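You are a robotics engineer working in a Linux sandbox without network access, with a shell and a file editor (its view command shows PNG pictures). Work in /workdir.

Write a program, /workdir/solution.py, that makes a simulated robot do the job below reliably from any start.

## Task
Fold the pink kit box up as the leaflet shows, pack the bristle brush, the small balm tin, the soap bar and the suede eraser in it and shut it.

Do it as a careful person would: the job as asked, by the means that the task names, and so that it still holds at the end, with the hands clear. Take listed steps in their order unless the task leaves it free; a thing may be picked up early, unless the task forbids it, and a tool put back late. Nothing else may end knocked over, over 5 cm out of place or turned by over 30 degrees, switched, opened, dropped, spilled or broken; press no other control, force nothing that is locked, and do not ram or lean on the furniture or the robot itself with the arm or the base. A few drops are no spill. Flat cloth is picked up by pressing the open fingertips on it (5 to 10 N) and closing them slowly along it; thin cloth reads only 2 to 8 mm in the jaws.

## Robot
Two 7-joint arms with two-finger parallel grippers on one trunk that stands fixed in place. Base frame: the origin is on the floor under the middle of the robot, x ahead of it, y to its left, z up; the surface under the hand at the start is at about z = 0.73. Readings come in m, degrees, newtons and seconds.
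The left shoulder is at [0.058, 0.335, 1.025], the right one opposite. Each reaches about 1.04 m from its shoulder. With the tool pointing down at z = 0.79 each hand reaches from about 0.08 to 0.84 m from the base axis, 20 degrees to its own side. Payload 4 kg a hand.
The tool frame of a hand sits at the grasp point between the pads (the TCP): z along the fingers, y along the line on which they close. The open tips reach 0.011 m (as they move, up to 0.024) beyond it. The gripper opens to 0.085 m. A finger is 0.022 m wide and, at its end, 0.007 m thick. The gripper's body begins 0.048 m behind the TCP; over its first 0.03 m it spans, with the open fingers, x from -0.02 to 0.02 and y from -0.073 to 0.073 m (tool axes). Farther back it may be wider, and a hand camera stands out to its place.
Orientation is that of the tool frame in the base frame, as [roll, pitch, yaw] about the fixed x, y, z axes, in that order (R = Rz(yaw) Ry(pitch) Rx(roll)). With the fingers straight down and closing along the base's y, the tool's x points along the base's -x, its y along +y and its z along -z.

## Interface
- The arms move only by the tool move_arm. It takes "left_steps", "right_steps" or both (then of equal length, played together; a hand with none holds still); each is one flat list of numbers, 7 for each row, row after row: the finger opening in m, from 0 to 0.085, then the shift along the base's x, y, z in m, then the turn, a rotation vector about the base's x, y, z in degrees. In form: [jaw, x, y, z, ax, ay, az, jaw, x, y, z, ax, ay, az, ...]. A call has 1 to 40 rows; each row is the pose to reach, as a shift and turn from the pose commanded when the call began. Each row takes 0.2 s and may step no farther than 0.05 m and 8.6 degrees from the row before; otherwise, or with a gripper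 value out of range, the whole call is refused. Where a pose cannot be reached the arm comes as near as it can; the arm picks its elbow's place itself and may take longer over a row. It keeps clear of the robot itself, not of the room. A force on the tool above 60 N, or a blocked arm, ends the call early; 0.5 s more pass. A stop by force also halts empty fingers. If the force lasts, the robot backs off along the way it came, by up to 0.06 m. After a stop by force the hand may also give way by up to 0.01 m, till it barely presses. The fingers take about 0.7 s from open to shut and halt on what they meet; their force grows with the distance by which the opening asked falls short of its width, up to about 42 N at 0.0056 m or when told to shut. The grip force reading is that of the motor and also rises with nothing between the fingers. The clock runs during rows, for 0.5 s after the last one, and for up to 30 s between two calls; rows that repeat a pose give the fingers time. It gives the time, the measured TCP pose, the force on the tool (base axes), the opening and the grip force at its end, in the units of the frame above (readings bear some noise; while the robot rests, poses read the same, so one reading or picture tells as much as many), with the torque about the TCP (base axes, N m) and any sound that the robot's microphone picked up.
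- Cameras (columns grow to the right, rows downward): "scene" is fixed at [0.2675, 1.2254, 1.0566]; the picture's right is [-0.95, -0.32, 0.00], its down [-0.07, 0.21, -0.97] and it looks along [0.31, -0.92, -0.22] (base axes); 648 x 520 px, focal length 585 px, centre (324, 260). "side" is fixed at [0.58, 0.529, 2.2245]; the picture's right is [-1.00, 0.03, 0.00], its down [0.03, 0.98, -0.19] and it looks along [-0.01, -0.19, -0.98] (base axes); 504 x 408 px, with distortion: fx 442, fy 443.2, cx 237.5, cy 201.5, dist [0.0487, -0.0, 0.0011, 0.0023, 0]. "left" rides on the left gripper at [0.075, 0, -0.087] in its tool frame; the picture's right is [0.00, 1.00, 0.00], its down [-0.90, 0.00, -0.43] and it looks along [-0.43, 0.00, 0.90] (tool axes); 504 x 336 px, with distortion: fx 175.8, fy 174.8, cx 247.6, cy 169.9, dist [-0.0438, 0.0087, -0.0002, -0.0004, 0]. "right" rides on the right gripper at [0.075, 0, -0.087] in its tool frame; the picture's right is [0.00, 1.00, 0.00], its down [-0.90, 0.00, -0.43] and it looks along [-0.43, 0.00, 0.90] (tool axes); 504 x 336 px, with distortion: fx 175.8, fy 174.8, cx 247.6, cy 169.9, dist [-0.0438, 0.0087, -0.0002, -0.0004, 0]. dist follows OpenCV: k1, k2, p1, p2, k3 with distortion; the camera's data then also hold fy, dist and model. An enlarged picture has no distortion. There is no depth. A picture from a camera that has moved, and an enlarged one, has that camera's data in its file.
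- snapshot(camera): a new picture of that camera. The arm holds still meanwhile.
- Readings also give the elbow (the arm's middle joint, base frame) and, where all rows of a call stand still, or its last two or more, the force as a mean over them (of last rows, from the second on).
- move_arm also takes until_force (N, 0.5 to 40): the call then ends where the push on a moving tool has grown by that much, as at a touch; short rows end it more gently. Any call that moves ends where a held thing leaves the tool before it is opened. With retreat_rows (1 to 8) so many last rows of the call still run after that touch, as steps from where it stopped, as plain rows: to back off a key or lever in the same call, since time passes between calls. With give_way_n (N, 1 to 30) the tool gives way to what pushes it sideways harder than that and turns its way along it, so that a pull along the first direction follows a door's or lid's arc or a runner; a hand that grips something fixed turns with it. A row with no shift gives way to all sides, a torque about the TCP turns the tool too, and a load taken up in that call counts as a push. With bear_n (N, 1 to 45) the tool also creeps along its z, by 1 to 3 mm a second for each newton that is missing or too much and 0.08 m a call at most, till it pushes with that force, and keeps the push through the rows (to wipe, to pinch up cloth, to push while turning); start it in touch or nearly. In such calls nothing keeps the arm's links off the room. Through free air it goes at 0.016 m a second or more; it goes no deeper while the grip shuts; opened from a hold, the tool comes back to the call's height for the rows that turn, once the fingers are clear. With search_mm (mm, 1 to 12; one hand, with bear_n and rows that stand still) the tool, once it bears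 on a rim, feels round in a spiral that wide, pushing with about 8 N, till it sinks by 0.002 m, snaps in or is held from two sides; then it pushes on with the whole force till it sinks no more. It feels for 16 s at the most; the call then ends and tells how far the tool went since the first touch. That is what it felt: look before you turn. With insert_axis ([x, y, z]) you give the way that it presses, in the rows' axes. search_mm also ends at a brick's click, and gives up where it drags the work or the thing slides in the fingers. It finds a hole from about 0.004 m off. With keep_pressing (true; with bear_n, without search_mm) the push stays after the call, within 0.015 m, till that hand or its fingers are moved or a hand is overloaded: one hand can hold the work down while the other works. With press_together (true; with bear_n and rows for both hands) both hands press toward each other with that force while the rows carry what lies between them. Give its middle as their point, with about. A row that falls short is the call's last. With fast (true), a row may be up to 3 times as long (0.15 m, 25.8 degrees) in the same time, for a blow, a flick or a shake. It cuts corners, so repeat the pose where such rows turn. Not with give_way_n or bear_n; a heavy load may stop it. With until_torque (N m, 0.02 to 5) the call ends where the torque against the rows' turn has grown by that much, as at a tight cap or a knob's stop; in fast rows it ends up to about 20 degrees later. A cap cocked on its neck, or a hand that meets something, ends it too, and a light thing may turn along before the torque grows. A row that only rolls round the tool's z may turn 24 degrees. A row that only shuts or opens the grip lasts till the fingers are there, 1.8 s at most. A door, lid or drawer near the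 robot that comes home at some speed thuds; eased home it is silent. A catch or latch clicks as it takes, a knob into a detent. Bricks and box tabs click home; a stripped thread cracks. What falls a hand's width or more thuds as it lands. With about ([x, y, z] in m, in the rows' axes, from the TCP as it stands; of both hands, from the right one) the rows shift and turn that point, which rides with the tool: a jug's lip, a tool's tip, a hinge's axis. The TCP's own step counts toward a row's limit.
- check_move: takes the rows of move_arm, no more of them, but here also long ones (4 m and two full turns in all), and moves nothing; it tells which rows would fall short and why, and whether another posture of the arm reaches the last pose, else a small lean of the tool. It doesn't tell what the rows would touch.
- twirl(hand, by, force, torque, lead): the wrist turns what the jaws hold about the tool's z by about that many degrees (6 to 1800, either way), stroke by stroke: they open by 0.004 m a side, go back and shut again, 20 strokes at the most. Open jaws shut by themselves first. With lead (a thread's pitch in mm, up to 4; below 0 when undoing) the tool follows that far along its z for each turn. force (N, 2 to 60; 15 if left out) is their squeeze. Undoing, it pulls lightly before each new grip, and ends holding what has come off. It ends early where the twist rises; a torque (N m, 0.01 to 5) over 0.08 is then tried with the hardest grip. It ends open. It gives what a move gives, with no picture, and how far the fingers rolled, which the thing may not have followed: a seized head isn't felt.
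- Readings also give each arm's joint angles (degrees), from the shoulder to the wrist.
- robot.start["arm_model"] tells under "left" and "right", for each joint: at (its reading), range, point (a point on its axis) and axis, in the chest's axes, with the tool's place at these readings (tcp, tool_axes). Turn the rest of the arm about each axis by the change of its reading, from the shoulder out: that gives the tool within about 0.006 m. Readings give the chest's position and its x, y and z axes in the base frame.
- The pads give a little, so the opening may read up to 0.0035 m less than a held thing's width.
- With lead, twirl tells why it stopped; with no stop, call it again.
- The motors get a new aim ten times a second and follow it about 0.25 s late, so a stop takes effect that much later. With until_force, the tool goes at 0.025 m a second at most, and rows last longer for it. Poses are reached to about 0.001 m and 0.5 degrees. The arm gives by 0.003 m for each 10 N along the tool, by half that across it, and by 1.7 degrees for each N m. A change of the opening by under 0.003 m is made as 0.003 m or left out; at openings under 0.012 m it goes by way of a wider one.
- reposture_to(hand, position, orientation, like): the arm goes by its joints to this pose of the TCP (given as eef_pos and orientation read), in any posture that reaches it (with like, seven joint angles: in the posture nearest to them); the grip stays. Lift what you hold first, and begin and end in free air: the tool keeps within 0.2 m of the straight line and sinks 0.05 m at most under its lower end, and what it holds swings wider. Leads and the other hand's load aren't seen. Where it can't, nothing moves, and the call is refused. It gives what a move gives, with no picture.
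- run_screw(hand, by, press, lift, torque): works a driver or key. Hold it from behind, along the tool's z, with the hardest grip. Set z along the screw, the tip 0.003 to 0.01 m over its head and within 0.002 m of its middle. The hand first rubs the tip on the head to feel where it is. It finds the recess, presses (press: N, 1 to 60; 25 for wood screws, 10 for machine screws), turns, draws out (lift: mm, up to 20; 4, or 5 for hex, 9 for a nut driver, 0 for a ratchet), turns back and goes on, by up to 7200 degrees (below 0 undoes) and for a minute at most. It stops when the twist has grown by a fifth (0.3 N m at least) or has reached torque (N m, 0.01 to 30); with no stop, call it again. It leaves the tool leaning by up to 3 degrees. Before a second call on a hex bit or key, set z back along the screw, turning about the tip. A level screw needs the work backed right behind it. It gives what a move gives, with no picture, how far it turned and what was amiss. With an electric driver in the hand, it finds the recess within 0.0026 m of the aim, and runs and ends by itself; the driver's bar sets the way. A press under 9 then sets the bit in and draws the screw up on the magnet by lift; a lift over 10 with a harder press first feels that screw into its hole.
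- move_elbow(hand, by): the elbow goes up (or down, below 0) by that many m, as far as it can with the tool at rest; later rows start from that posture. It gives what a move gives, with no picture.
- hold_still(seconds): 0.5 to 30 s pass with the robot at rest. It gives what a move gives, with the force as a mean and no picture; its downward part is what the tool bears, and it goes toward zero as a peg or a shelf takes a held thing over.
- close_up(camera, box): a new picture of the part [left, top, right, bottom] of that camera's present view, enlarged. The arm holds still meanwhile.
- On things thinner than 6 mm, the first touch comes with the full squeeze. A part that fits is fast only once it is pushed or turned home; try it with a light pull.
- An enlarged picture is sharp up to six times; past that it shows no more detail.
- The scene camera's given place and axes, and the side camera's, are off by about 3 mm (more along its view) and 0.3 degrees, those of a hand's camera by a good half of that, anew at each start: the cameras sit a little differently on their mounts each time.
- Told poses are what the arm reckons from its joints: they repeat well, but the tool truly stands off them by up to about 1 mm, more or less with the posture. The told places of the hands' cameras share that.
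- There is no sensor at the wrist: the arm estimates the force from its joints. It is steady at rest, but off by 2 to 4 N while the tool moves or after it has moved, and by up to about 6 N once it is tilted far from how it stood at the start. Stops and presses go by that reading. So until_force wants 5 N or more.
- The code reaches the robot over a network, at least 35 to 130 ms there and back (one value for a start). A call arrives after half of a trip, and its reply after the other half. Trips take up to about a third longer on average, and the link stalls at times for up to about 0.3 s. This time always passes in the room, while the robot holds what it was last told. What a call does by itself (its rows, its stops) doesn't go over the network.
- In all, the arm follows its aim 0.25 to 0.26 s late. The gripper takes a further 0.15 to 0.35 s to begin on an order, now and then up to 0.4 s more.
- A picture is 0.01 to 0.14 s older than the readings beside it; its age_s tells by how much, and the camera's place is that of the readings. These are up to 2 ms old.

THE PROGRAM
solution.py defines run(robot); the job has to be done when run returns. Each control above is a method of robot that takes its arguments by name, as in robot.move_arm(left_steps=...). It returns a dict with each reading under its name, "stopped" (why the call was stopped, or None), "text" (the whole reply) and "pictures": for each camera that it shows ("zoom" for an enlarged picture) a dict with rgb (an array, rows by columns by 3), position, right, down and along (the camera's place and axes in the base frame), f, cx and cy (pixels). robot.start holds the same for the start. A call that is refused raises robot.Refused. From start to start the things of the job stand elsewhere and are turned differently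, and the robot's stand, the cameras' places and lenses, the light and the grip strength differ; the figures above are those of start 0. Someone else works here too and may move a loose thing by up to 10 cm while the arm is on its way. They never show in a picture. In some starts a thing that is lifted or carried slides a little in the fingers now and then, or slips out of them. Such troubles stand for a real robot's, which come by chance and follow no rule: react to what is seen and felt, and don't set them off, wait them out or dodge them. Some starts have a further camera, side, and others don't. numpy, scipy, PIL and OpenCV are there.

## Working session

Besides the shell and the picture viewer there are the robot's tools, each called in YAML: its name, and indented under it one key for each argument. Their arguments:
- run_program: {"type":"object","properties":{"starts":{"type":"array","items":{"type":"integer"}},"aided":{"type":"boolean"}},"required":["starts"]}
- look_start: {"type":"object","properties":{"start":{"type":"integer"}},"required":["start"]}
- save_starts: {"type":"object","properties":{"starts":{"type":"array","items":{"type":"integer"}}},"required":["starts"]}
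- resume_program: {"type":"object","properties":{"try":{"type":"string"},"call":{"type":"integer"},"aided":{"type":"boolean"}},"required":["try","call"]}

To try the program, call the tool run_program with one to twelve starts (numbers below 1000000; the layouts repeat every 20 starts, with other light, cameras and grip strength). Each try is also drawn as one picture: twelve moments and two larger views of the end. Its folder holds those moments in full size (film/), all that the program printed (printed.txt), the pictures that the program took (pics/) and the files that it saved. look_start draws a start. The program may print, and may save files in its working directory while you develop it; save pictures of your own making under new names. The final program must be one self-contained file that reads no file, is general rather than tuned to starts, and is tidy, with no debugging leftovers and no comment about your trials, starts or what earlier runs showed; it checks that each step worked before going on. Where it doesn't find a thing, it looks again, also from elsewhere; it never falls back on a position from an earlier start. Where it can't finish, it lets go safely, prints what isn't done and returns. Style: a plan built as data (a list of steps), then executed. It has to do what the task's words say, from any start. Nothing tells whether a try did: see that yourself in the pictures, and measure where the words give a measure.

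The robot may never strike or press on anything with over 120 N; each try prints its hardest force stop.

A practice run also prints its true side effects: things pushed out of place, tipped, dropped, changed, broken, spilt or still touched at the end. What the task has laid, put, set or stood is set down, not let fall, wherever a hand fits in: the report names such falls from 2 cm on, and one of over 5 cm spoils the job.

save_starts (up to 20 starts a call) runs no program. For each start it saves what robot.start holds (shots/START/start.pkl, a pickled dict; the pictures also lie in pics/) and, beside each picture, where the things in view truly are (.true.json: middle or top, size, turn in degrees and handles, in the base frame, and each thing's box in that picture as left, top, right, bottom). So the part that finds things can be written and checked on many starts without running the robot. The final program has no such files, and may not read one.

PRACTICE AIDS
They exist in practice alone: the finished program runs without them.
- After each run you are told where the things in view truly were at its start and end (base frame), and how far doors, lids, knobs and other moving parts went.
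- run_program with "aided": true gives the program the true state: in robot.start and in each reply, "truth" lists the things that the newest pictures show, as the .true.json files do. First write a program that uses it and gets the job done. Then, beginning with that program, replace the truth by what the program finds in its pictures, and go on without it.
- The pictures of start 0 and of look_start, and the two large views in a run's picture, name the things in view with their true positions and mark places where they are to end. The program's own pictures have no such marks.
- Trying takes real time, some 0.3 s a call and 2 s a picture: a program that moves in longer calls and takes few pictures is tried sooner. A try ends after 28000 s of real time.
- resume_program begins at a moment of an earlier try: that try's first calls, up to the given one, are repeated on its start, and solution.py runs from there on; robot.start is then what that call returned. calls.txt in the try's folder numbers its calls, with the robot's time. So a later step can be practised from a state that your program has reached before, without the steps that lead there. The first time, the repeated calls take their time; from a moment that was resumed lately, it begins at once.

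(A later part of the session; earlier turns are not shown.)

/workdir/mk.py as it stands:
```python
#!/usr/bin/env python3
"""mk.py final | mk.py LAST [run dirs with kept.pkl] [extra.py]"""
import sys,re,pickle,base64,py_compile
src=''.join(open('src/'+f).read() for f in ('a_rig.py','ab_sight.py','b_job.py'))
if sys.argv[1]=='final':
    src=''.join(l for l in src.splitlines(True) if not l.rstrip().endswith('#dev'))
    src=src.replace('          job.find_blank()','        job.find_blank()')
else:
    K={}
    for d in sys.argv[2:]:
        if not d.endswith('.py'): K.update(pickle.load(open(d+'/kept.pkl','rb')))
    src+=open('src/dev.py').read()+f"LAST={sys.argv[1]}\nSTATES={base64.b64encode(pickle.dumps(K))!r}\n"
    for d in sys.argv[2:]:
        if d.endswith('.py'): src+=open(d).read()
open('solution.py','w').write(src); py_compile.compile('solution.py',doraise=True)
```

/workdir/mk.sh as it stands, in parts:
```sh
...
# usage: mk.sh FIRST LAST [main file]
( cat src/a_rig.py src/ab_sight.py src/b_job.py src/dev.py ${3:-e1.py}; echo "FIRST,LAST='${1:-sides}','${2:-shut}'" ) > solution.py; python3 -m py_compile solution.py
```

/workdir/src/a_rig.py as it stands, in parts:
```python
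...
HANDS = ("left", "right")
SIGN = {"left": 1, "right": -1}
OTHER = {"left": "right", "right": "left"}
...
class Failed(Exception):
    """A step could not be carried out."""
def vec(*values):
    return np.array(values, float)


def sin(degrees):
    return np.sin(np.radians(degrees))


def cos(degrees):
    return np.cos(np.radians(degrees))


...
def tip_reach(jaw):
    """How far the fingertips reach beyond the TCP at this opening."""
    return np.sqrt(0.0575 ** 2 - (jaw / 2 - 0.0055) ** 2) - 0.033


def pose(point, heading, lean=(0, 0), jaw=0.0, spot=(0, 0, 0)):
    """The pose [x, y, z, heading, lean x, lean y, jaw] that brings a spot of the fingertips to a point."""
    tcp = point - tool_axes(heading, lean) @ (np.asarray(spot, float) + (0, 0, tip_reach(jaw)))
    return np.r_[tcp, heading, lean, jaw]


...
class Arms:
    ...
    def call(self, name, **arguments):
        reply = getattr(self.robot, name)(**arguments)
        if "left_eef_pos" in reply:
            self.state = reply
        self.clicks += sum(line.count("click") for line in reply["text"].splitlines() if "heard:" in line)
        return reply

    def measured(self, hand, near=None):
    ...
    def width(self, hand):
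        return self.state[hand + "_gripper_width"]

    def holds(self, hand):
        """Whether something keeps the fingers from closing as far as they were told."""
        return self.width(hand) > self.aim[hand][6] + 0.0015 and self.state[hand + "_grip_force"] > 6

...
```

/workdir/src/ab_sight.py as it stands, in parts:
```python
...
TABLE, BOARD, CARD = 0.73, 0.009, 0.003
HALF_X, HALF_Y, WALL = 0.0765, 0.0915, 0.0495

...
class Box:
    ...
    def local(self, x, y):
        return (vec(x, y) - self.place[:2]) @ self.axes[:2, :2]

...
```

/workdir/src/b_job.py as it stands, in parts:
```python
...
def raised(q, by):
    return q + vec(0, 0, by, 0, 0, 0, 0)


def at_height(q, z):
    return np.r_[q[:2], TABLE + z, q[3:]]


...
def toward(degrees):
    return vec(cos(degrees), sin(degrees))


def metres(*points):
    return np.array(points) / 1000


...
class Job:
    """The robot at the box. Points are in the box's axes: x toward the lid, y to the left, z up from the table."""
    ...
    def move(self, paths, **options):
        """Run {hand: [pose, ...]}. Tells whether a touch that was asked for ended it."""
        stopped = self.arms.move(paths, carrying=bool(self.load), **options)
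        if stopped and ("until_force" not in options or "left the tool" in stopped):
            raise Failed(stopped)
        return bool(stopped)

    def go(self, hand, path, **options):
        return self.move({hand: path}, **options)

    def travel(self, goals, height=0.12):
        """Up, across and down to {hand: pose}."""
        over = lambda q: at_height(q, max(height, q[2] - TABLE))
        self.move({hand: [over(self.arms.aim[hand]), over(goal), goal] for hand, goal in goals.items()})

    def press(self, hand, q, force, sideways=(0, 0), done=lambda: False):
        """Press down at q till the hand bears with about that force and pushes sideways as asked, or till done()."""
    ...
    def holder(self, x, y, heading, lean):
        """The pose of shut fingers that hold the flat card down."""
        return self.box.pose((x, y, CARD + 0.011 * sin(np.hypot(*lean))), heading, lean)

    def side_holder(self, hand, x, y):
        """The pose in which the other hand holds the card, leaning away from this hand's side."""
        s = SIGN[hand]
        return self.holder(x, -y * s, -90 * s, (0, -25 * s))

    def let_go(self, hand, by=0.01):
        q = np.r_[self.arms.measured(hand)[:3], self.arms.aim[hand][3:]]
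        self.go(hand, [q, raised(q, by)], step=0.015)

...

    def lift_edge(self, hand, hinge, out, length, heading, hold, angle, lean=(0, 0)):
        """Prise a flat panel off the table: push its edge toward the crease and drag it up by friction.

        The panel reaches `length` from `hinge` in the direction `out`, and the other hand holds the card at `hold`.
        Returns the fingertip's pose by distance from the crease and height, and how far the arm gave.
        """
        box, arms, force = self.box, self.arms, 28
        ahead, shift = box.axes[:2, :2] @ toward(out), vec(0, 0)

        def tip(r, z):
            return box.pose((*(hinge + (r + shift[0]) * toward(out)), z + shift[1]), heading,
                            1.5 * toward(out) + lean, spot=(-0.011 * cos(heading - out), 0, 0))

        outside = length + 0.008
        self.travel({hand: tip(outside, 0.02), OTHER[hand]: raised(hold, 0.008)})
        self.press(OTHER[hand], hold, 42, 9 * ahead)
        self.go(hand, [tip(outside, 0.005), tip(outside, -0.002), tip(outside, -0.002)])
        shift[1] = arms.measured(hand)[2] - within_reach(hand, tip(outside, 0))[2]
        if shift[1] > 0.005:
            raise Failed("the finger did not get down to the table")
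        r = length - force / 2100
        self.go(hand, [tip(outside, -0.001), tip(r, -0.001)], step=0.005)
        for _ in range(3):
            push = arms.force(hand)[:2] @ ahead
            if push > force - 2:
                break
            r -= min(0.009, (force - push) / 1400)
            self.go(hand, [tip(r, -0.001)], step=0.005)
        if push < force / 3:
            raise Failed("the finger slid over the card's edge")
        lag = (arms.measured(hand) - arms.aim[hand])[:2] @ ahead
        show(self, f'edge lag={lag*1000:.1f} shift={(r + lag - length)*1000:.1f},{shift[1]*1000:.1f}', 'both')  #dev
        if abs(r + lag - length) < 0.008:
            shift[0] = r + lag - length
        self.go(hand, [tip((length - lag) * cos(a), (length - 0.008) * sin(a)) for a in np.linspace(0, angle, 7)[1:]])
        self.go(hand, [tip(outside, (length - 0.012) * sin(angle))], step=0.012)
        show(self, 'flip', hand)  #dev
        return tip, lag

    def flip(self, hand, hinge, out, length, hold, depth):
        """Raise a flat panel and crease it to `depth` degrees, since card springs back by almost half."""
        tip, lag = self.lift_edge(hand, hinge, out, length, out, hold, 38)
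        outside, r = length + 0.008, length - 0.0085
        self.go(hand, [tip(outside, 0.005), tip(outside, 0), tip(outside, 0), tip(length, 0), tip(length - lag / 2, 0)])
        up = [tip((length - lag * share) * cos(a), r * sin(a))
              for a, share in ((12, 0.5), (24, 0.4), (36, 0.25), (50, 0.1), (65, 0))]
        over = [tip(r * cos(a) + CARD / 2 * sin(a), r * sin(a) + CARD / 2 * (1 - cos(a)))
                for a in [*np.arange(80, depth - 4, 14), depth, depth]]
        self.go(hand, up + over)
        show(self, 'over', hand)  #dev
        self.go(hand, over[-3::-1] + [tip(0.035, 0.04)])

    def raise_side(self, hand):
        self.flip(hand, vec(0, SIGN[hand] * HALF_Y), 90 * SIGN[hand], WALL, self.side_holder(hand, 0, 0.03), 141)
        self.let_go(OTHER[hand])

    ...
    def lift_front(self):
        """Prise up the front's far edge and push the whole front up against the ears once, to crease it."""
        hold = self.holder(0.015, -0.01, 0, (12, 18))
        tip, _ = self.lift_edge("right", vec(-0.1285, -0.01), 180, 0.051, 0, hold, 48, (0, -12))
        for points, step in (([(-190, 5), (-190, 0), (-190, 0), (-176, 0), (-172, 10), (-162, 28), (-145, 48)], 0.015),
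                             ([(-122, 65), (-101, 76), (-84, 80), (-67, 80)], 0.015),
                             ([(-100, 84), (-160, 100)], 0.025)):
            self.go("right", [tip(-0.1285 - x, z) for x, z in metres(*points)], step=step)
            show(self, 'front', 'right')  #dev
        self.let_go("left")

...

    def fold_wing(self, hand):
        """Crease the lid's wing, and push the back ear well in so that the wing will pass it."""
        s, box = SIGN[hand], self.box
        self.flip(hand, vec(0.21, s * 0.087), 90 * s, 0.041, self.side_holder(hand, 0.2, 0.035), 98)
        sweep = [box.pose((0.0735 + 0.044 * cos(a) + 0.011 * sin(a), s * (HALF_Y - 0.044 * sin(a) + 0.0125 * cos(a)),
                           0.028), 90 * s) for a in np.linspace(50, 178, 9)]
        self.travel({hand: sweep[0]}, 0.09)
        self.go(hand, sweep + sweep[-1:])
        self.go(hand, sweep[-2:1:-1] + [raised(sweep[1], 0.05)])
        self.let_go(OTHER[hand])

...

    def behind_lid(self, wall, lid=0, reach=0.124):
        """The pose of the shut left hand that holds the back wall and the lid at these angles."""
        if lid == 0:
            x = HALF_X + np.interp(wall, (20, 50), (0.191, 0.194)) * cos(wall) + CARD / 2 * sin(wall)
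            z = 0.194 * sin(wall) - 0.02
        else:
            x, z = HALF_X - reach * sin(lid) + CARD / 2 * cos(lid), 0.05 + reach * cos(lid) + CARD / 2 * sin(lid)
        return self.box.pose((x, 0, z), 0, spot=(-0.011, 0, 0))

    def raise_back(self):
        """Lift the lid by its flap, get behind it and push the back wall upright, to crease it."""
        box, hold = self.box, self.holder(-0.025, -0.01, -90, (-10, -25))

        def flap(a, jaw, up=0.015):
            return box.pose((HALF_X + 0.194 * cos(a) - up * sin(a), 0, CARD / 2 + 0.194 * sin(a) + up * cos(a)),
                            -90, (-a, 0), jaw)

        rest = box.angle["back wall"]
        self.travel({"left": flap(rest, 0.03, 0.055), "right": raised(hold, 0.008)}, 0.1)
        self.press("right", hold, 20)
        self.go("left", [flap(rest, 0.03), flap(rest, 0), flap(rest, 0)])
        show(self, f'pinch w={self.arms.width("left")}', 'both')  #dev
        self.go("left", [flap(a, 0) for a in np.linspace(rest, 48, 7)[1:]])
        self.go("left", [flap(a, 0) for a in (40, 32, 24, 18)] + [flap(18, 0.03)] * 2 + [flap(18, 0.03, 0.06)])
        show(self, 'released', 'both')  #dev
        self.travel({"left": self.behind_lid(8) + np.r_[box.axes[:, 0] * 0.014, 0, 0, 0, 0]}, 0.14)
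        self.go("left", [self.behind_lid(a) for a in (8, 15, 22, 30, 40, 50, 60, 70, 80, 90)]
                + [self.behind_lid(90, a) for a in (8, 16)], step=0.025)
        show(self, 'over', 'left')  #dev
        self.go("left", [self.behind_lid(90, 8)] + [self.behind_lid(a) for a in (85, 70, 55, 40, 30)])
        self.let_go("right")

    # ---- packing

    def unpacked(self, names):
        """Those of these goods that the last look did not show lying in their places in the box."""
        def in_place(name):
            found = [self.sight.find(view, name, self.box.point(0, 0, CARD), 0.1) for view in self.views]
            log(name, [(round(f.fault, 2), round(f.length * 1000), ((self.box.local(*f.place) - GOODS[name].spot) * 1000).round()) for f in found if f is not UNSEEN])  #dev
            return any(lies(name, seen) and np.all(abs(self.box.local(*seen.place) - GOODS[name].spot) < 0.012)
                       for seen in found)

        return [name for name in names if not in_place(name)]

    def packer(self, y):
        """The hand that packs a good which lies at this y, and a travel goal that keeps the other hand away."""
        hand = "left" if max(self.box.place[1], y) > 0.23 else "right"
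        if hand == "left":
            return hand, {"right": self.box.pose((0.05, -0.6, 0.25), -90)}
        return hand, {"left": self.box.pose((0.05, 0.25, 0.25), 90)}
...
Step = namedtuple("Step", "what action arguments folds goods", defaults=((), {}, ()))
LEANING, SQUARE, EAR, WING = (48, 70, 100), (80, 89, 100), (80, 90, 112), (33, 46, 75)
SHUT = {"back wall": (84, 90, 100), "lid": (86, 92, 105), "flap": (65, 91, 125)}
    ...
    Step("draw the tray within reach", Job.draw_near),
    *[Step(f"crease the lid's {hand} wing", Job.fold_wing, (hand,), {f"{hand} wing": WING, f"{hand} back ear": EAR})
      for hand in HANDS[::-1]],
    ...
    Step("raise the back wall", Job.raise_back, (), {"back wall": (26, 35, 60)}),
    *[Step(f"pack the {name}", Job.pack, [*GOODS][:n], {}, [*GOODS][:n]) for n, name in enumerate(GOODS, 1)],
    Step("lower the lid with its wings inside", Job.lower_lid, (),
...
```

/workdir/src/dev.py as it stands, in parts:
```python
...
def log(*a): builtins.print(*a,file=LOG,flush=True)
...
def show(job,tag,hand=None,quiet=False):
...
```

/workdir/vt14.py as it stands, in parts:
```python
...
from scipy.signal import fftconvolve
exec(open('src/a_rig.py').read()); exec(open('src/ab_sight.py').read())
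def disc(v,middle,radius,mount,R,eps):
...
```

```bash
cd /workdir && python3 - <<'E'
p='src/b_job.py'; s=open(p).read()
s=s.replace('''        self.move({hand: [over(self.arms.aim[hand]), over(goal), goal] for hand, goal in goals.items()})
''','''        self.move({hand: [over(self.arms.aim[hand]), over(goal), goal] for hand, goal in goals.items()
                   if not np.allclose(self.arms.aim[hand], goal, atol=1e-4)})
''')
old=s[s.index('    def fold_wing(self'):s.index('    def behind_lid(')]
new='''    def tuck_back_ears(self):
        """Push both back ears well in, so that the lid's wings will pass them."""
        for hand, s in SIGN.items():
            hold = self.side_holder(hand, 0.2, 0.035)
            sweep = [self.box.pose((0.0735 + 0.044 * cos(a) + 0.011 * sin(a),
                                    s * (HALF_Y - 0.044 * sin(a) + 0.0125 * cos(a)), 0.028), 90 * s)
                     for a in np.linspace(50, 178, 9)]
            self.travel({hand: sweep[0], OTHER[hand]: raised(hold, 0.008)}, 0.1)
            self.press(OTHER[hand], hold, 30)
            self.go(hand, sweep + sweep[-1:])
            self.go(hand, sweep[-2:1:-1] + [raised(sweep[1], 0.05)])
            self.let_go(OTHER[hand])

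'''
s=s.replace(old,new)
old=s[s.index('    def raise_back(self'):s.index('    # ---- packing')]
new='''    def raise_back(self):
        """Prise up the lid's far edge, get behind it and push the back wall upright, to crease it."""
        box, hold = self.box, self.holder(-0.025, -0.01, -90, (-10, -25))
        behind = [box.pose((x, 0, z), 0, spot=(-0.011, 0, 0)) for x, z in metres(
            (319, 5), (319, 0), (305, 0), (302, 20), (298, 40), (286, 76), (268, 105), (245, 125), (215, 140), (180, 150))]
        self.lift_edge("left", vec(0.27, 0), 0, 0.0405, 0, self.holder(0.16, -0.01, -90, (-10, -25)), 38)
        self.let_go("right")
        self.travel({"right": raised(hold, 0.008)}, 0.08)
        self.press("right", hold, 20)
        for q in behind:  #dev
            self.go("left", [q], step=0.015); self.arms.call("snapshot", camera="scene"); show(self, 'lift', 'left')  #dev
        self.go("left", [self.behind_lid(a) for a in (70, 80, 90)] + [self.behind_lid(90, a) for a in (8, 16)], step=0.025)
        self.arms.call("snapshot", camera="scene"); show(self, 'over', 'left')  #dev
        self.go("left", [self.behind_lid(90, 8), self.behind_lid(85), self.behind_lid(70)] + behind[:4:-1])
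        self.let_go("right")

    def tip_back(self, hand, hold):
        """Press the lid onto the table, along the arc of the spot where it is to be held: it backs the next fold."""
        box = self.box
        r = box.local(*hold[:2])[0] - HALF_X
        arc = [hold + np.r_[box.axes @ (r * cos(a) - r, 0, r * sin(a) + 0.008), 0, 0, 0, 0]
               for a in np.linspace(box.angle["back wall"] + 8, 0, 6)]
        self.travel({hand: arc[0]}, 0.17)
        self.go(hand, arc[1:], step=0.015)
        self.arms.call("snapshot", camera="scene"); show(self, 'laid', hand)  #dev
        return arc[::-1]

    def fold_wing(self, hand):
        hold = self.side_holder(hand, 0.2, 0.035)
        way_up = self.tip_back(OTHER[hand], hold)
        self.flip(hand, vec(0.21, SIGN[hand] * 0.087), 90 * SIGN[hand], 0.041, hold, 98)
        self.go(hand, [at_height(self.arms.aim[hand], 0.2)])
        self.go(OTHER[hand], way_up, step=0.02)

    def fold_flap(self):
        hold = self.holder(0.17, -0.01, -90, (-10, -25))
        way_up = self.tip_back("right", hold)
        self.flip("left", vec(0.27, 0), 0, 0.0405, hold, 186)
        self.go("left", [at_height(self.arms.aim["left"], 0.2)])
        self.go("right", way_up, step=0.02)

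'''
s=s.replace(old,new)
old=s[s.index('''    *[Step(f"crease the lid's {hand} wing"'''):s.index('''    *[Step(f"pack the {name}"''')]
new='''    Step("tuck the back ears in", Job.tuck_back_ears, (), {"left back ear": EAR, "right back ear": EAR}),
    Step("raise the back wall", Job.raise_back, (), {"back wall": RAISED, "flap": (-10, 15, 60)}),
    *[Step(f"fold the lid's {hand} wing", Job.fold_wing, (hand,), {f"{hand} wing": WING, "back wall": RAISED})
      for hand in HANDS[::-1]],
    Step("fold the lid's flap", Job.fold_flap, (), {"flap": (78, 91, 115), "back wall": RAISED}),
'''
s=s.replace(old,new)
s=s.replace('''LEANING, SQUARE, EAR, WING = (48, 70, 100), (80, 89, 100), (80, 90, 112), (33, 46, 75)''','''LEANING, SQUARE, EAR, WING, RAISED = (48, 70, 100), (80, 89, 100), (80, 90, 112), (33, 46, 75), (20, 35, 60)''')
open(p,'w').write(s)
E
cat > x_off.py <<'E'
_K=pickle.loads(base64.b64decode(STATES))
for _k in _K.values(): _k['left']+=1
STATES=base64.b64encode(pickle.dumps(_K))
E
grep '== draw_near' runs/076_start140/log.txt runs/076_start126/log.txt runs/076_start132/log.txt| cut -c1-120; ./mk.py 12 runs/076_start140 runs/076_start126 runs/076_start132 x_off.py
```

```text
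runs/076_start140/log.txt:[127] == draw_near  t=257 [440.8 222.8  -0.1] m0.98  err [ 0.4 -0.4  0. ] J l19,68,21 r66,124,
runs/076_start126/log.txt:[125] == draw_near  t=255 [438.4  55.7  -1.4] m0.98  err [-1.  -0.1  0.1] J l30,78,34 r57,122,
runs/076_start132/log.txt:[127] == draw_near  t=254 [438.5 117.3  -4.7] m0.98  err [-0.5  0.5 -0.3] J l25,70,31 r60,115,
```

resume_program:
  try: "076_start140"
  call: 127
  aided: true

```text
start 140: the program ran to its end; ended at 502 s after 161 calls; force stops 0; side effects: none; picture: runs/078_start140/film.png
truly, at the start (base frame, m): pink kit box middle [0.499, 0.218, 0.731], turned -90.0 degrees; bristle brush middle [0.555, -0.11, 0.749], turned -90.0 degrees; pink kit box inside top [0.501, 0.218, 0.733], turned -90.0 degrees; small balm tin middle [0.48, -0.045, 0.748], turned -90.0 degrees; soap bar middle [0.475, -0.138, 0.748], turned -86.0 degrees; suede eraser middle [0.402, -0.08, 0.747], turned -95.0 degrees; pink kit box left side middle [0.5, 0.334, 0.731], turned to 0.0 degrees (shut 90.0, open 0.0); pink kit box front wall middle [0.398, 0.219, 0.731], turned to -0.0 degrees (shut 90.0, open 0.0); pink kit box wall top middle [0.37, 0.219, 0.731], turned to -0.0 degrees (shut 90.0, open 0.0); pink kit box left front ear middle [0.397, 0.335, 0.731], turned to -0.0 degrees (shut 90.0, open 0.0); pink kit box back wall middle [0.6, 0.218, 0.731], turned to -0.0 degrees (shut 90.0, open 0.0); pink kit box inner wall middle [0.343, 0.219, 0.731], turned to 0.0 degrees (shut 90.0, open 0.0); pink kit box left back ear middle [0.6, 0.334, 0.731], turned to 0.0 degrees (shut 90.0, open 0.0); pink kit box right side middle [0.498, 0.102, 0.731], turned to 0.0 degrees (shut 90.0, open 0.0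); pink kit box right front ear middle [0.396, 0.103, 0.731], turned to -0.0 degrees (shut 90.0, open 0.0); goods board middle [0.48, -0.09, 0.734], turned -90.0 degrees
truly, at the end (base frame, m): pink kit box middle [0.445, 0.217, 0.732], turned -87.0 degrees; bristle brush middle [0.555, -0.11, 0.749], turned -90.0 degrees; pink kit box inside top [0.447, 0.217, 0.733], turned -87.0 degrees; small balm tin middle [0.48, -0.045, 0.748], turned -90.0 degrees; soap bar middle [0.475, -0.138, 0.748], turned -86.0 degrees; suede eraser middle [0.402, -0.08, 0.747], turned -95.0 degrees; pink kit box left back ear middle [0.512, 0.286, 0.757], turned to 94.7 degrees (shut 90.0, open 0.0); pink kit box right back ear middle [0.521, 0.157, 0.757], turned to 93.2 degrees (shut 90.0, open 0.0); pink kit box left side middle [0.44, 0.309, 0.757], turned to 88.8 degrees (shut 90.0, open 0.0); pink kit box right side middle [0.451, 0.125, 0.757], turned to 88.8 degrees (shut 90.0, open 0.0); pink kit box left lid wing middle [0.63, 0.328, 0.771], turned to 48.7 degrees (shut 90.0, open 0.0); pink kit box right lid wing middle [0.642, 0.129, 0.77], turned to 46.0 degrees (shut 90.0, open 0.0); pink kit box wall top middle [0.372, 0.213, 0.781], turned to 83.5 degrees (shut 90.0, open 0.0); pink kit box right front ear middle [0.376, 0.15, 0.757], turned to 89.6 degrees (shut 90.0, open 0.0); pink kit box left front ear middle [0.368, 0.275, 0.757], turned to 89.6 degrees (shut 90.0, open 0.0); pink kit box back wall middle [0.546, 0.223, 0.732], turned to -1.5 degrees (shut 90.0, open 0.0)
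truly, parts that move: pink kit box left side turns from 90 (shut) to 0 (open) degrees: 0 at the start, 0 to 136.4 on the way, 88.8 at the end; pink kit box front wall turns from 90 (shut) to 0 (open) degrees: -0 at the start, -0.1 to 90.7 on the way, 89.4 at the end; pink kit box wall top turns from 90 (shut) to 0 (open) degrees: -0 at the start, -0 to 88.7 on the way, 83.5 at the end; pink kit box left front ear turns from 90 (shut) to 0 (open) degrees: -0 at the start, -3.3 to 171.8 on the way, 89.6 at the end; pink kit box back wall turns from 90 (shut) to 0 (open) degrees: -0 at the start, -3.1 to 0.1 on the way, -1.5 at the end; pink kit box inner wall turns from 90 (shut) to 0 (open) degrees: 0 at the start, 0 to 139.4 on the way, 95.7 at the end; pink kit box left back ear turns from 90 (shut) to 0 (open) degrees: 0 at the start, -3.3 to 172 on the way, 94.7 at the end; pink kit box right side turns from 90 (shut) to 0 (open) degrees: 0 at the start, 0 to 137 on the way, 88.8 at the end
fold the lid's left wing: the back wall stands at 19 degrees
fold the lid's left wing: the finger slid over the card's edge
fold the lid's left wing: the back wall stands at 18 degrees
fold the lid's left wing: the finger slid over the card's edge
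fold the lid's left wing: the back wall stands at 17 degrees
fold the lid's left wing: the finger slid over the card's edge
fold the lid's left wing: the back wall stands at 15 degrees
Stopped: the back wall stands at 15 degrees. Not done: fold the lid's left wing; fold the lid's flap; pack the bristle brush; pack the small balm tin; pack the soap bar; pack the suede eraser; lower the lid with its wings inside; shut the lid with its flap tucked in; press the front wall home.
```

```bash
cd /workdir && sed 's/sL=8. sR=8. //; s/fw=[0-9]* //; s/top=[0-9]* //; s/in=9. //; s/ J l.*//' runs/078_start140/log.txt | grep -v NOTE | cut -c1-165 | head -40
```

```text
[3] == flat  t=258 [441.  222.6  -0.1] m0.98  err [ 0.6 -0.6  0. ]
[21] == tuck_back_ears  t=286 [441.8 223.   -0.1] m0.98 beL=96/95 beR=95/94 err [ 0.4 -0.6  0.2]
[29] edge lag=14.8 shift=-3.5,-0.3: beL=95 fw?=90 top?=84 flap=12 box 441,224,1 |l z8 e15,2,10 F27,2,2 |r z4 e-3,12,32 F-12,-4,34
[31] flip: beL=95 fw?=90 top?=84 flap=21 box 441,224,1 |l z17 e0,-0,1 F-2,2,1
[38] lift: beL=95 flap=21 box 441,223,1 |l z4 e1,-1,-1 F-0,1,3
[40] lift: beL=95 flap=21 box 441,223,1 |l z-0 e1,0,-0 F0,2,4
[42] lift: beL?=95 flap=21 box 439,223,1 |l z-0 e0,-1,-0 F2,1,5
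[44] lift: beL=95 flap=22 box 439,223,1 |l z19 e1,0,-1 F2,1,1
[46] lift: beL=95 flap=26 box 439,223,1 |l z39 e1,0,-1 F1,2,0
[48] lift: beL=95 flap=29 box 439,223,1 |l z75 e0,-0,-1 F2,1,0
[50] lift: beL=95 flap=36 box 439,223,1 |l z104 e1,0,-1 F3,1,2
[52] lift: beL?=95 lid=24 flap=43 box 439,223,1 |l z125 e1,0,0 F4,-1,3
[54] lift: beL?=95 lid=40 flap=34 box 438,223,1 |l z139 e0,-0,-1 F2,2,1
[56] lift: beL?=95 lid=55 flap=24 box 438,223,1 |l z149 e1,-0,-1 F3,1,2
[58] over: beL?=95 lid=101 flap=23 box 438,223,1 |l z169 e1,0,-1 F1,3,1
[63] == raise_back  t=334 [436.8 222.3   0.8] m0.94 bw=30/-0 flap=55/22 err [-0.9 -0.3  0.1]
[66] laid: beL=95 fw?=89 in?=96 bw=-2 lid=22 flap=21 box 442,223,1 tilt 14 |l z12 e-0,-0,-1 F-1,-0,3
[73] edge lag=17.8 shift=-1.6,0.5: beL=95 fw?=89 top?=84 in?=96 bw=-2 lid=22 flap=21 box 446,223,1 tilt 20 |l z4 e8,6,24 F-4,9,40 |r z-0 e0,-18,1 F-10,-28,8
[75] flip: beL=95 fw?=89 top?=84 in?=96 bw=-2 lid=22 wR=10 flap=21 box 447,222,1 tilt 20 |r z17 e-1,1,-1 F0,-1,-0
[77] over: beL=95 beR=93 top?=84 bw=-2 lid=22 wR=94 flap=21 box 447,222,1 tilt 20 |r z33 e-0,-2,-1 F-0,-6,2
[83] == fold_wing right t=370 [440.7 221.9   1.4] m0.95 bw=20/-2 wR=41/46 err [ 1.1 -0.5  0.5]
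[86] laid: beL=95 beR=93 bw=-2 lid=20 wR=46 flap=21 box 443,222,1 tilt 12 |r z13 e-1,-0,-0 F1,-2,-0
[95] edge lag=22.8 shift=-0.8,0.4: beL=95 beR=93 top?=84 bw=-2 lid=20 wR=46 flap=21 box 447,222,1 tilt 18 |l z-0 e-1,23,1 F-3,27,4 |r z4 e9,-0,32 F-2,-12,36
[97] flip: beL=95 beR=93 top?=84 bw=-2 lid=20 wL=15 wR=46 flap=21 box 447,222,1 tilt 18 |l z17 e0,0,-1 F-1,1,2
[99] over: beL=95 beR=93 top?=84 bw=-2 lid=20 wL=93 wR=46 flap=21 box 447,222,1 tilt 18 |l z32 e-0,4,-2 F-1,8,-0
[105] == fold_wing left t=405 [442.3 220.9   1.7] m0.95 bw=19/-2 wL=43/46 err [ 0.9 -0.4  0.2]
   PRINT fold the lid's left wing: the back wall stands at 19 degrees
[108] laid: beL=95 beR=93 bw=-2 lid=18 wL=46 wR=46 flap=21 box 444,221,2 tilt 10 |r z13 e-1,1,-1 F1,-1,1
   PRINT fold the lid's left wing: the finger slid over the card's edge
[123] == fold_wing left t=435 [444.1 219.1   2.5] m0.95 bw=18/-2 wL=45/47 err [ 1.1 -0.2  0. ]
   PRINT fold the lid's left wing: the back wall stands at 18 degrees
[126] laid: beL=95 beR=93 bw=-2 lid=17 wL=47 wR=46 flap=21 box 445,219,2 tilt 9 |r z13 e-0,-0,-0 F0,-0,0
   PRINT fold the lid's left wing: the finger slid over the card's edge
[141] == fold_wing left t=465 [445.7 218.    3. ] m0.96 bw=17/-2 wL=46/48 err [ 1.3 -0.   0.2]
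   PRINT fold the lid's left wing: the back wall stands at 17 degrees
[144] laid: beL=95 beR=93 bw=-2 lid=15 wL=48 wR=46 flap=21 box 446,218,3 tilt 7 |r z13 e-1,-0,-0 F2,0,2
   PRINT fold the lid's left wing: the finger slid over the card's edge
[159] == fold_wing left t=496 [446.4 217.    3.7] m0.96 bw=15/-2 wL=47/49 err [ 1.  -0.4  0.3]
   PRINT fold the lid's left wing: the back wall stands at 15 degrees
   PRINT Stopped: the back wall stands at 15 degrees. Not done: fold the lid's left wing; fold the lid's flap; pack the bristle brush; pack the small balm tin; pack 
```

```bash
cd /workdir && cat mont.py | head -20; ls runs/078_start140/pics | grep scene.png | head -20
```

```text
import sys,cv2,numpy as np
def mont(files,out,cols=3,w=None,scale=1):
    ims=[cv2.imread(f) for f in files]
    ims=[cv2.resize(i,None,fx=scale,fy=scale,interpolation=cv2.INTER_CUBIC if scale>1 else cv2.INTER_AREA) for i in ims]
    H=max(i.shape[0] for i in ims);W=max(i.shape[1] for i in ims)
    rows=(len(ims)+cols-1)//cols
    M=np.zeros((rows*H,cols*W,3),np.uint8)
    for k,i in enumerate(ims):
        cv2.putText(i,files[k].split('/')[-1],(3,15),0,0.5,(0,255,255),1)
        M[k//cols*H:k//cols*H+i.shape[0],k%cols*W:k%cols*W+i.shape[1]]=i
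    cv2.imwrite(out,M)
if __name__=='__main__':
    mont(sys.argv[4:],sys.argv[1],int(sys.argv[2]),scale=float(sys.argv[3]))
198_scene.png
200_scene.png
202_scene.png
204_scene.png
206_scene.png
208_scene.png
210_scene.png
212_scene.png
214_scene.png
216_scene.png
218_scene.png
227_scene.png
248_scene.png
271_scene.png
290_scene.png
309_scene.png
```

```bash
cd /workdir && cat > crop.py <<'E'
import sys,cv2,numpy as np
d,x0,y0,x1,y1=sys.argv[1],*map(int,sys.argv[2:6])
T=[]
for k in sys.argv[6:]:
    im=cv2.resize(cv2.imread(f'{d}/pics/{k}_scene.png')[y0:y1,x0:x1],None,fx=1.5,fy=1.5,interpolation=cv2.INTER_CUBIC); cv2.putText(im,k,(3,15),0,.5,(0,255,255),1); T.append(im)
while len(T)%4: T.append(T[0]*0)
cv2.imwrite('v/a.png',np.vstack([np.hstack(T[i:i+4]) for i in range(0,len(T),4)]))
E
python3 crop.py runs/078_start140 200 210 410 370 202 204 206 208 210 212 214 218
```

```text
(no output)
```

View /workdir/v/a.png

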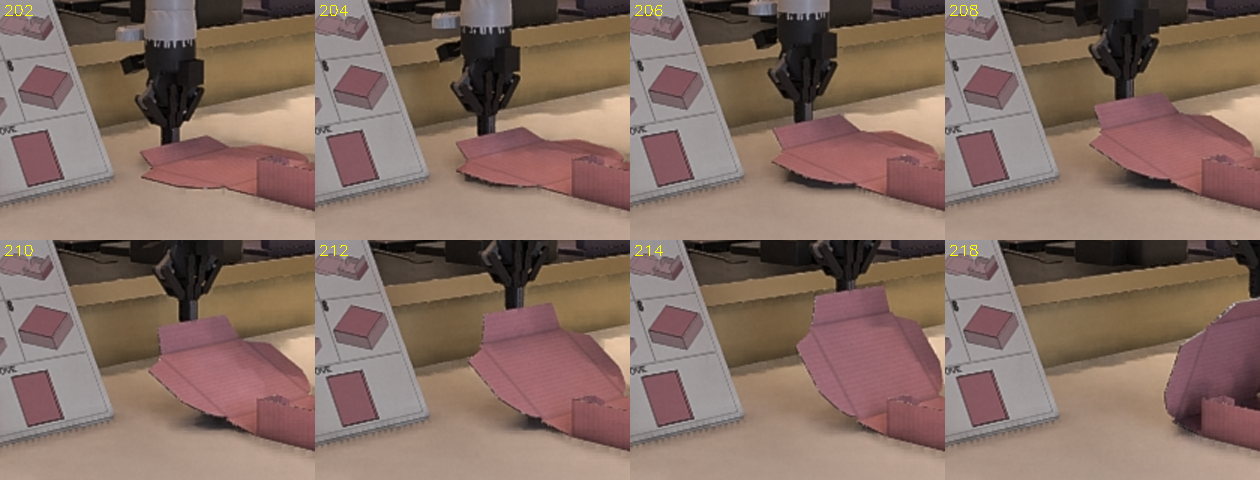

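```bash
cd /workdir && python3 - <<'E'
p='src/b_job.py'; s=open(p).read()
old=s[s.index('    def raise_back(self'):s.index('    def tip_back(')]
new='''    def raise_back(self):
        """Lift the lid by its far edge, pinch that edge and pull the card taut: the back wall then swings up too."""
        box, hold, span = self.box, self.holder(-0.01, -0.01, -90, (-10, -25)), 0.193
        far = lambda x, z, jaw: box.pose((x, 0, z), 90, jaw=jaw, spot=(0, jaw / 2, 0))
        self.lift_edge("left", box.angle["flap"], vec(0.27, 0), 0, 0.0405, 0,
                       self.holder(0.16, -0.01, -90, (-10, -25)), 38)
        self.let_go("right")
        self.travel({"right": raised(hold, 0.008), "left": far(0.318, 0.02, 0.05)}, 0.08)
        self.press("right", hold, 30)
        for x, z in metres((318, 4), (305, 4), (302, 19), (294, 43), (278, 71), (256, 99), (235, 117)):
            self.go("left", [far(x, z, 0.05)], step=0.015); self.arms.call("snapshot", camera="scene"); show(self, 'lift', 'left')  #dev
        self.go("left", [far(0.234, 0.117, jaw) for jaw in (0.04, 0.03, 0.02, 0.01, 0.003)] + [far(0.2325, 0.117, 0)] * 3)
        self.arms.call("snapshot", camera="scene"); show(self, f'pinch w={self.arms.width("left")}', 'both')  #dev
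        if not self.arms.holds("left"):
            raise Failed("the lid's edge is not in the fingers")
        self.go("left", [far(0.25, 0.137, 0)], step=0.005, until_force=10)
        q = self.arms.measured("left")
        grip = q[2] - TABLE - tip_reach(0) - np.sqrt(span ** 2 - (box.local(*q[:2])[0] - HALF_X) ** 2)
        self.arms.call("snapshot", camera="scene"); show(self, f'taut {box.local(*q[:2])*1000} grip={grip*1000:.1f}', 'both')  #dev
        arc = [far(HALF_X + span * cos(a), span * sin(a) + grip + 0.004, 0) for a in range(40, 101, 10)]
        for q in arc:  #dev
            self.go("left", [q], step=0.025); self.arms.call("snapshot", camera="scene"); show(self, 'arc', 'both')  #dev
        self.go("left", arc[::-1], step=0.025)
        self.go("left", [far(0.25, 0.125 + grip, 0.05)] * 3 + [far(0.27, 0.2, 0.05)])
        self.let_go("right")

'''
s=s.replace(old,new)
s=s.replace('def lift_edge(self, hand, hinge, out, length, heading, hold, angle, lean=(0, 0)):','def lift_edge(self, hand, rest, hinge, out, length, heading, hold, angle, lean=(0, 0)):')
s=s.replace('''        The panel reaches `length` from `hinge` in the direction `out`, and the other hand holds the card at `hold`.
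''','''        The panel reaches `length` from `hinge` in the direction `out`, and the other hand holds the card at `hold`.
        One that rests at an angle already is left as it is.
''')
s=s.replace('''            raise Failed("the finger did not get down to the table")
''','''            raise Failed("the finger did not get down to the table")
        if rest > 12:
            return tip, 0.016
''')
s=s.replace('def flip(self, hand, hinge, out, length, hold, depth):','def flip(self, hand, name, hinge, out, length, hold, depth):')
s=s.replace('self.lift_edge(hand, hinge, out, length, out, hold, 38)','self.lift_edge(hand, self.box.angle[name], hinge, out, length, out, hold, 38)')
s=s.replace('''        self.flip(hand, vec(0, SIGN[hand] * HALF_Y), 90 * SIGN[hand], WALL, self.side_holder(hand, 0, 0.03), 141)
''','''        s = SIGN[hand]
        self.flip(hand, hand + " side", vec(0, s * HALF_Y), 90 * s, WALL, self.side_holder(hand, 0, 0.03), 141)
''')
s=s.replace('''        hold = self.holder(0.015, -0.01, 0, (12, 18))
        tip, _ = self.lift_edge("right", vec(''','''        hold, rest = self.holder(0.015, -0.01, 0, (12, 18)), self.box.angle["front wall"] + self.box.angle["inner wall"]
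        tip, _ = self.lift_edge("right", rest, vec(''')
s=s.replace('self.flip(hand, vec(0.21,','self.flip(hand, hand + " wing", vec(0.21,')
s=s.replace('self.flip("left", vec(0.27, 0)','self.flip("left", "flap", vec(0.27, 0)')
s=s.replace('{"back wall": RAISED, "flap": (-10, 15, 60)}','{**OPEN, "flap": (-10, 20, 60)}').replace('WING, "back wall": RAISED}','WING, **OPEN}').replace('(78, 91, 115), "back wall": RAISED}','(78, 91, 115), **OPEN}')
s=s.replace('''WING, RAISED = (48, 70, 100), (80, 89, 100), (80, 90, 112), (33, 46, 75), (20, 35, 60)
''','''WING = (48, 70, 100), (80, 89, 100), (80, 90, 112), (33, 46, 75)
OPEN = {"back wall": (20, 35, 60), "lid": (-15, 3, 30)}
''')
open(p,'w').write(s)
E
./mk.py 12 runs/076_start140 runs/076_start126 runs/076_start132 x_off.py
cat > sl.sh <<'E'
#!/bin/bash
sed 's/sL=8. sR=8. //; s/fw?*=[0-9]* //; s/top?*=[0-9]* //; s/in?*=9. //; s/be[LR]?*=9. //g' runs/$1/log.txt | grep -v 'NOTE.*heard' | grep -E "${2:-.}" | cut -c1-${3:-165}
E
chmod +x sl.sh
```

```text
(no output)
```

resume_program:
  try: "076_start140"
  call: 127
  aided: true

```text
start 140: the program ran to its end; ended at 480 s after 153 calls; force stops 0; side effects: none; picture: runs/079_start140/film.png
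truly, at the start (base frame, m): pink kit box middle [0.499, 0.218, 0.731], turned -90.0 degrees; bristle brush middle [0.555, -0.11, 0.749], turned -90.0 degrees; pink kit box inside top [0.501, 0.218, 0.733], turned -90.0 degrees; small balm tin middle [0.48, -0.045, 0.748], turned -90.0 degrees; soap bar middle [0.475, -0.138, 0.748], turned -86.0 degrees; suede eraser middle [0.402, -0.08, 0.747], turned -95.0 degrees; pink kit box left side middle [0.5, 0.334, 0.731], turned to 0.0 degrees (shut 90.0, open 0.0); pink kit box front wall middle [0.398, 0.219, 0.731], turned to -0.0 degrees (shut 90.0, open 0.0); pink kit box wall top middle [0.37, 0.219, 0.731], turned to -0.0 degrees (shut 90.0, open 0.0); pink kit box left front ear middle [0.397, 0.335, 0.731], turned to -0.0 degrees (shut 90.0, open 0.0); pink kit box back wall middle [0.6, 0.218, 0.731], turned to -0.0 degrees (shut 90.0, open 0.0); pink kit box inner wall middle [0.343, 0.219, 0.731], turned to 0.0 degrees (shut 90.0, open 0.0); pink kit box left back ear middle [0.6, 0.334, 0.731], turned to 0.0 degrees (shut 90.0, open 0.0); pink kit box right side middle [0.498, 0.102, 0.731], turned to 0.0 degrees (shut 90.0, open 0.0); pink kit box right front ear middle [0.396, 0.103, 0.731], turned to -0.0 degrees (shut 90.0, open 0.0); goods board middle [0.48, -0.09, 0.734], turned -90.0 degrees
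truly, at the end (base frame, m): pink kit box middle [0.446, 0.226, 0.731], turned -89.0 degrees; bristle brush middle [0.555, -0.11, 0.749], turned -90.0 degrees; pink kit box inside top [0.448, 0.226, 0.733], turned -89.0 degrees; small balm tin middle [0.48, -0.045, 0.748], turned -90.0 degrees; soap bar middle [0.475, -0.138, 0.748], turned -86.0 degrees; suede eraser middle [0.402, -0.08, 0.747], turned -95.0 degrees; pink kit box left lid wing middle [0.622, 0.329, 0.801], turned to 45.2 degrees (shut 90.0, open 0.0); pink kit box right lid wing middle [0.626, 0.129, 0.801], turned to 45.3 degrees (shut 90.0, open 0.0); pink kit box left back ear middle [0.516, 0.292, 0.757], turned to 94.4 degrees (shut 90.0, open 0.0); pink kit box right back ear middle [0.519, 0.163, 0.757], turned to 92.8 degrees (shut 90.0, open 0.0); pink kit box right side middle [0.447, 0.134, 0.756], turned to 88.8 degrees (shut 90.0, open 0.0); pink kit box left side middle [0.444, 0.318, 0.756], turned to 88.8 degrees (shut 90.0, open 0.0); pink kit box lid flap middle [0.678, 0.23, 0.843], turned to 91.0 degrees (shut 90.0, open 0.0); pink kit box lid middle [0.628, 0.229, 0.788], turned to 9.5 degrees (shut 90.0, open 0.0); pink kit box wall top middle [0.372, 0.225, 0.781], turned to 83.4 degrees (shut 90.0, open 0.0); pink kit box back wall middle [0.545, 0.228, 0.741], turned to 22.6 degrees (shut 90.0, open 0.0)
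truly, parts that move: pink kit box left side turns from 90 (shut) to 0 (open) degrees: 0 at the start, 0 to 89.2 on the way, 88.8 at the end; pink kit box front wall turns from 90 (shut) to 0 (open) degrees: -0 at the start, -0 to 89.5 on the way, 89.5 at the end; pink kit box wall top turns from 90 (shut) to 0 (open) degrees: -0 at the start, -0 to 83.5 on the way, 83.4 at the end; pink kit box left front ear turns from 90 (shut) to 0 (open) degrees: -0 at the start, -0 to -0 on the way, -0 at the end; pink kit box back wall turns from 90 (shut) to 0 (open) degrees: -0 at the start, -2.9 to 78.2 on the way, 22.6 at the end; pink kit box inner wall turns from 90 (shut) to 0 (open) degrees: 0 at the start, 0 to 95.7 on the way, 95.7 at the end; pink kit box left back ear turns from 90 (shut) to 0 (open) degrees: 0 at the start, 0 to 172 on the way, 94.4 at the end; pink kit box right side turns from 90 (shut) to 0 (open) degrees: 0 at the start, 0 to 89.2 on the way, 88.8 at the end
fold the lid's flap: the finger slid over the card's edge
fold the lid's flap: the flap stands at 40 degrees
```

```bash
cd /workdir && ./sl.sh 079_start140 | tail -n +3
```

```text
[29] edge lag=14.0 shift=-3.2,-0.1: flap=9 box 442,224,1 |l z6 e14,2,8 F26,3,1 |r z4 e-1,13,32 F-10,-2,34
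[31] flip: flap=20 box 442,224,1 |l z16 e-0,-0,-1 F0,1,-0
[39] lift: flap=20 box 442,225,1 |l z3 e-0,-0,-1 F1,1,2
[41] lift: flap=22 box 442,225,1 |l z4 e2,0,0 F4,2,2
[43] lift: lid=2 flap=29 box 442,225,1 |l z19 e2,0,-0 F3,2,-0
[45] lift: bw=3 lid=6 flap=37 box 442,225,1 |l z43 e2,0,0 F6,1,1
[47] lift: bw=6 lid=11 flap=50 box 442,225,1 |l z72 e2,-0,1 F6,1,2
[49] lift: bw=10 lid=15 flap=64 box 442,225,1 |l z99 e1,-0,-0 F4,-2,3
[51] lift: bw=10 lid=24 flap=72 box 442,225,1 |l z117 e2,-1,0 F4,1,2
[53] pinch w=0.0036: lid=37 flap=59 box 442,225,1 |l z119 e3,-1,2 F6,1,4 |r z4 e4,7,21 F-1,-2,27
[55] taut [243.9  -0.6] grip=31.8: bw=10 lid=26 flap=50 box 443,225,1 tilt 1 |l z128 e0,0,0 F-2,2,-0 |r z6 e0,0,0 F0,-3,2
[57] arc: bw=14 lid=28 flap=44 box 444,226,1 tilt 4 |l z160 e0,-0,0 F-1,0,-2 |r z8 e1,1,3 F2,-2,5
[59] arc: bw=22 lid=31 flap=34 box 444,226,1 tilt 4 |l z184 e0,0,1 F-0,1,-2 |r z9 e1,1,4 F2,-1,5
[61] arc: bw=31 lid=32 flap=24 box 444,226,1 tilt 4 |l z204 e0,0,1 F1,-1,-3 |r z9 e1,1,4 F2,-1,6
[63] arc: bw=43 lid=30 flap=15 box 444,226,1 tilt 4 |l z218 e-0,-0,1 F2,-1,-2 |r z9 e1,1,3 F2,-1,7
[65] arc: bw=55 lid=28 flap=5 box 443,226,1 tilt 3 |l z227 e-0,-0,1 F1,-0,-0 |r z9 e1,1,3 F2,-1,7
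[67] arc: bw=67 lid=27 flap=-4 box 443,227,0 tilt 3 |l z229 e-0,-0,1 F2,-1,-1 |r z8 e-0,2,3 F2,0,6
[69] arc: bw=78 lid=25 flap=-14 box 442,227,0 tilt 3 |l z226 e-0,-0,0 F2,-3,0 |r z8 e-1,2,3 F1,-0,6
[75] == raise_back  t=342 [445.8 226.6   0.3] m0.98 bw=31/30 lid=14/14 flap=12/12 err [ 0.8 -0.2 -0. ] J l64,100,18 r9,117,44
[78] laid: bw=26 lid=8 flap=12 box 454,227,0 tilt 27 |l z15 e0,0,1 F-0,2,4
[86] edge lag=19.0 shift=-1.8,0.5: bw=26 lid=8 flap=12 box 460,227,0 tilt 34 |l z4 e11,8,30 F-4,11,43 |r z0 e1,-19,1 F-8,-27,10
[88] flip: bw=26 lid=8 wR=7 flap=12 box 460,227,0 tilt 34 |r z16 e0,-0,-2 F-0,0,-0
[90] over: bw=26 lid=8 wR=92 flap=12 box 460,227,0 tilt 34 |r z31 e1,-4,-2 F1,-6,1
   RESYNC right [-0.2  0.  -2.5]
[96] == fold_wing right t=378 [445.9 226.4   0.4] m0.98 bw=25/25 lid=10/9 wR=44/45 err [ 0.8 -0.4  0.1] J l50,71,31 r68,121,29
[99] laid: bw=24 lid=8 wR=45 flap=12 box 454,227,0 tilt 26 |r z14 e0,-1,1 F1,-0,1
[108] edge lag=24.3 shift=0.1,0.3: bw=25 lid=8 wR=45 flap=12 box 459,226,1 tilt 33 |l z0 e-0,24,1 F-2,27,2 |r z4 e11,1,32 F2,-7,32
[110] flip: bw=25 lid=8 wL=17 wR=45 flap=12 box 459,226,1 tilt 33 |l z18 e1,0,0 F0,2,1
[112] over: bw=25 lid=8 wL=92 wR=45 flap=12 box 459,226,1 tilt 33 |l z35 e-0,4,2 F-2,8,2
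[118] == fold_wing left t=412 [446.3 225.7   0.7] m0.98 bw=24/24 lid=10/9 wL=45/45 err [ 0.9 -0.5 -0. ] J l50,82,19 r58,117,40
[121] laid: bw=24 lid=9 wL=45 wR=45 flap=12 box 452,226,1 tilt 23 |r z14 e1,-0,1 F2,-2,0
   PRINT fold the lid's flap: the finger slid over the card's edge
[136] == fold_flap  t=444 [446.1 225.5   0.8] m0.98 bw=22/23 lid=11/10 flap=40/41 err [ 0.8 -0.7  0.1] J l64,71,19 r36,116,41
   PRINT fold the lid's flap: the flap stands at 40 degrees
[139] laid: bw=22 lid=9 wL=45 wR=45 flap=41 box 451,226,1 tilt 21 |r z14 e-0,-0,1 F1,-1,-0
[147] over: bw=24 lid=8 wL=45 wR=45 flap=172 box 458,226,1 tilt 31 |l z6 e-0,0,7 F-3,0,12
[153] == fold_flap  t=480 [446.2 225.6   0.9] m0.98 bw=22/23 lid=11/10 flap=92/91 err [ 0.6 -0.5  0.1] J l64,72,18 r36,117,40
```

```bash
cd /workdir && python3 - <<'E'
p='src/b_job.py'; s=open(p).read()
old=s[s.index('    def raise_back(self'):s.index('    def tip_back(')]
new='''    def raise_back(self):
        """Lift the lid by its far edge, pinch that edge and swing the taut card up, to crease the back wall."""
        box, hold = self.box, self.holder(-0.01, -0.01, -90, (-10, -25))
        far = lambda x, z, jaw: box.pose((x, 0, z), 90, jaw=jaw, spot=(0, jaw / 2, 0))
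        edge = lambda *angles: (WALL, LID, FLAP) @ toward(np.cumsum(angles)).T + (HALF_X, CARD / 2)
        rest = [box.angle[name] for name in ("back wall", "lid", "flap")]
        if edge(*rest)[1] < 0.018:
            self.lift_edge("left", 0, vec(0.27, 0), 0, FLAP, 0, self.holder(0.16, -0.01, -90, (-10, -25)), 52)
            self.let_go("right")
            rest = (0, 0, 26)
        x, z = edge(*rest)
        bite = min(z - 0.004, 0.022)
        held = lambda angles, jaw: far(*(edge(*angles) - (CARD / 2, bite)), jaw)
        self.travel({"right": raised(hold, 0.008), "left": far(x + 0.011, z + 0.01, 0.05)}, z + 0.06)
        show(self, 'astride', 'left')  #dev
        self.press("right", hold, 30)
        bends = np.linspace(rest, (10, 30, 50), 7)
        self.go("left", [far(x + 0.011, z - bite, 0.05)] + [held(angles, 0.05) for angles in bends], step=0.015)
        self.arms.call("snapshot", camera="scene"); show(self, 'lift', 'left')  #dev
        self.go("left", [held(bends[-1], jaw) for jaw in (0.04, 0.03, 0.02, 0.01, 0, 0, 0)])
        self.arms.call("snapshot", camera="scene"); show(self, f'pinch w={self.arms.width("left")}', 'both')  #dev
        if not self.arms.holds("left"):
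            raise Failed("the lid's edge is not in the fingers")
        arc = [raised(held((wall, lid, 90 - wall - lid), 0), 0.002)
               for wall, lid in ((25, 20), (40, 10), (55, 0), (70, 0), (82, 0), (90, 6), (90, 16))]
        for q in arc:  #dev
            self.go("left", [q], step=0.025); self.arms.call("snapshot", camera="scene"); show(self, 'arc', 'both')  #dev
        self.go("left", arc[::-1], step=0.025)
        self.go("left", [held((30, 10, 20), 0.05)] * 3 + [far(0.275, 0.2, 0.05)])
        self.let_go("right")

'''
s=s.replace(old,new)
s=s.replace('if rest > 12:','if rest > 6:')
s=s.replace('''        if push < force / 3:
            raise Failed("the finger slid over the card's edge")
''','')
s=s.replace('vec(0.27, 0), 0, 0.0405, hold, 186','vec(0.27, 0), 0, FLAP, hold, 186')
open(p,'w').write(s)
p='src/ab_sight.py'; s=open(p).read()
s=s.replace('HALF_X, HALF_Y, WALL = 0.0765, 0.0915, 0.0495','HALF_X, HALF_Y, WALL, LID, FLAP = 0.0765, 0.0915, 0.0495, 0.144, 0.0405')
open(p,'w').write(s)
E
./mk.py 99 runs/076_start140 runs/076_start126 runs/076_start132 x_off.py
```

```text
(no output)
```

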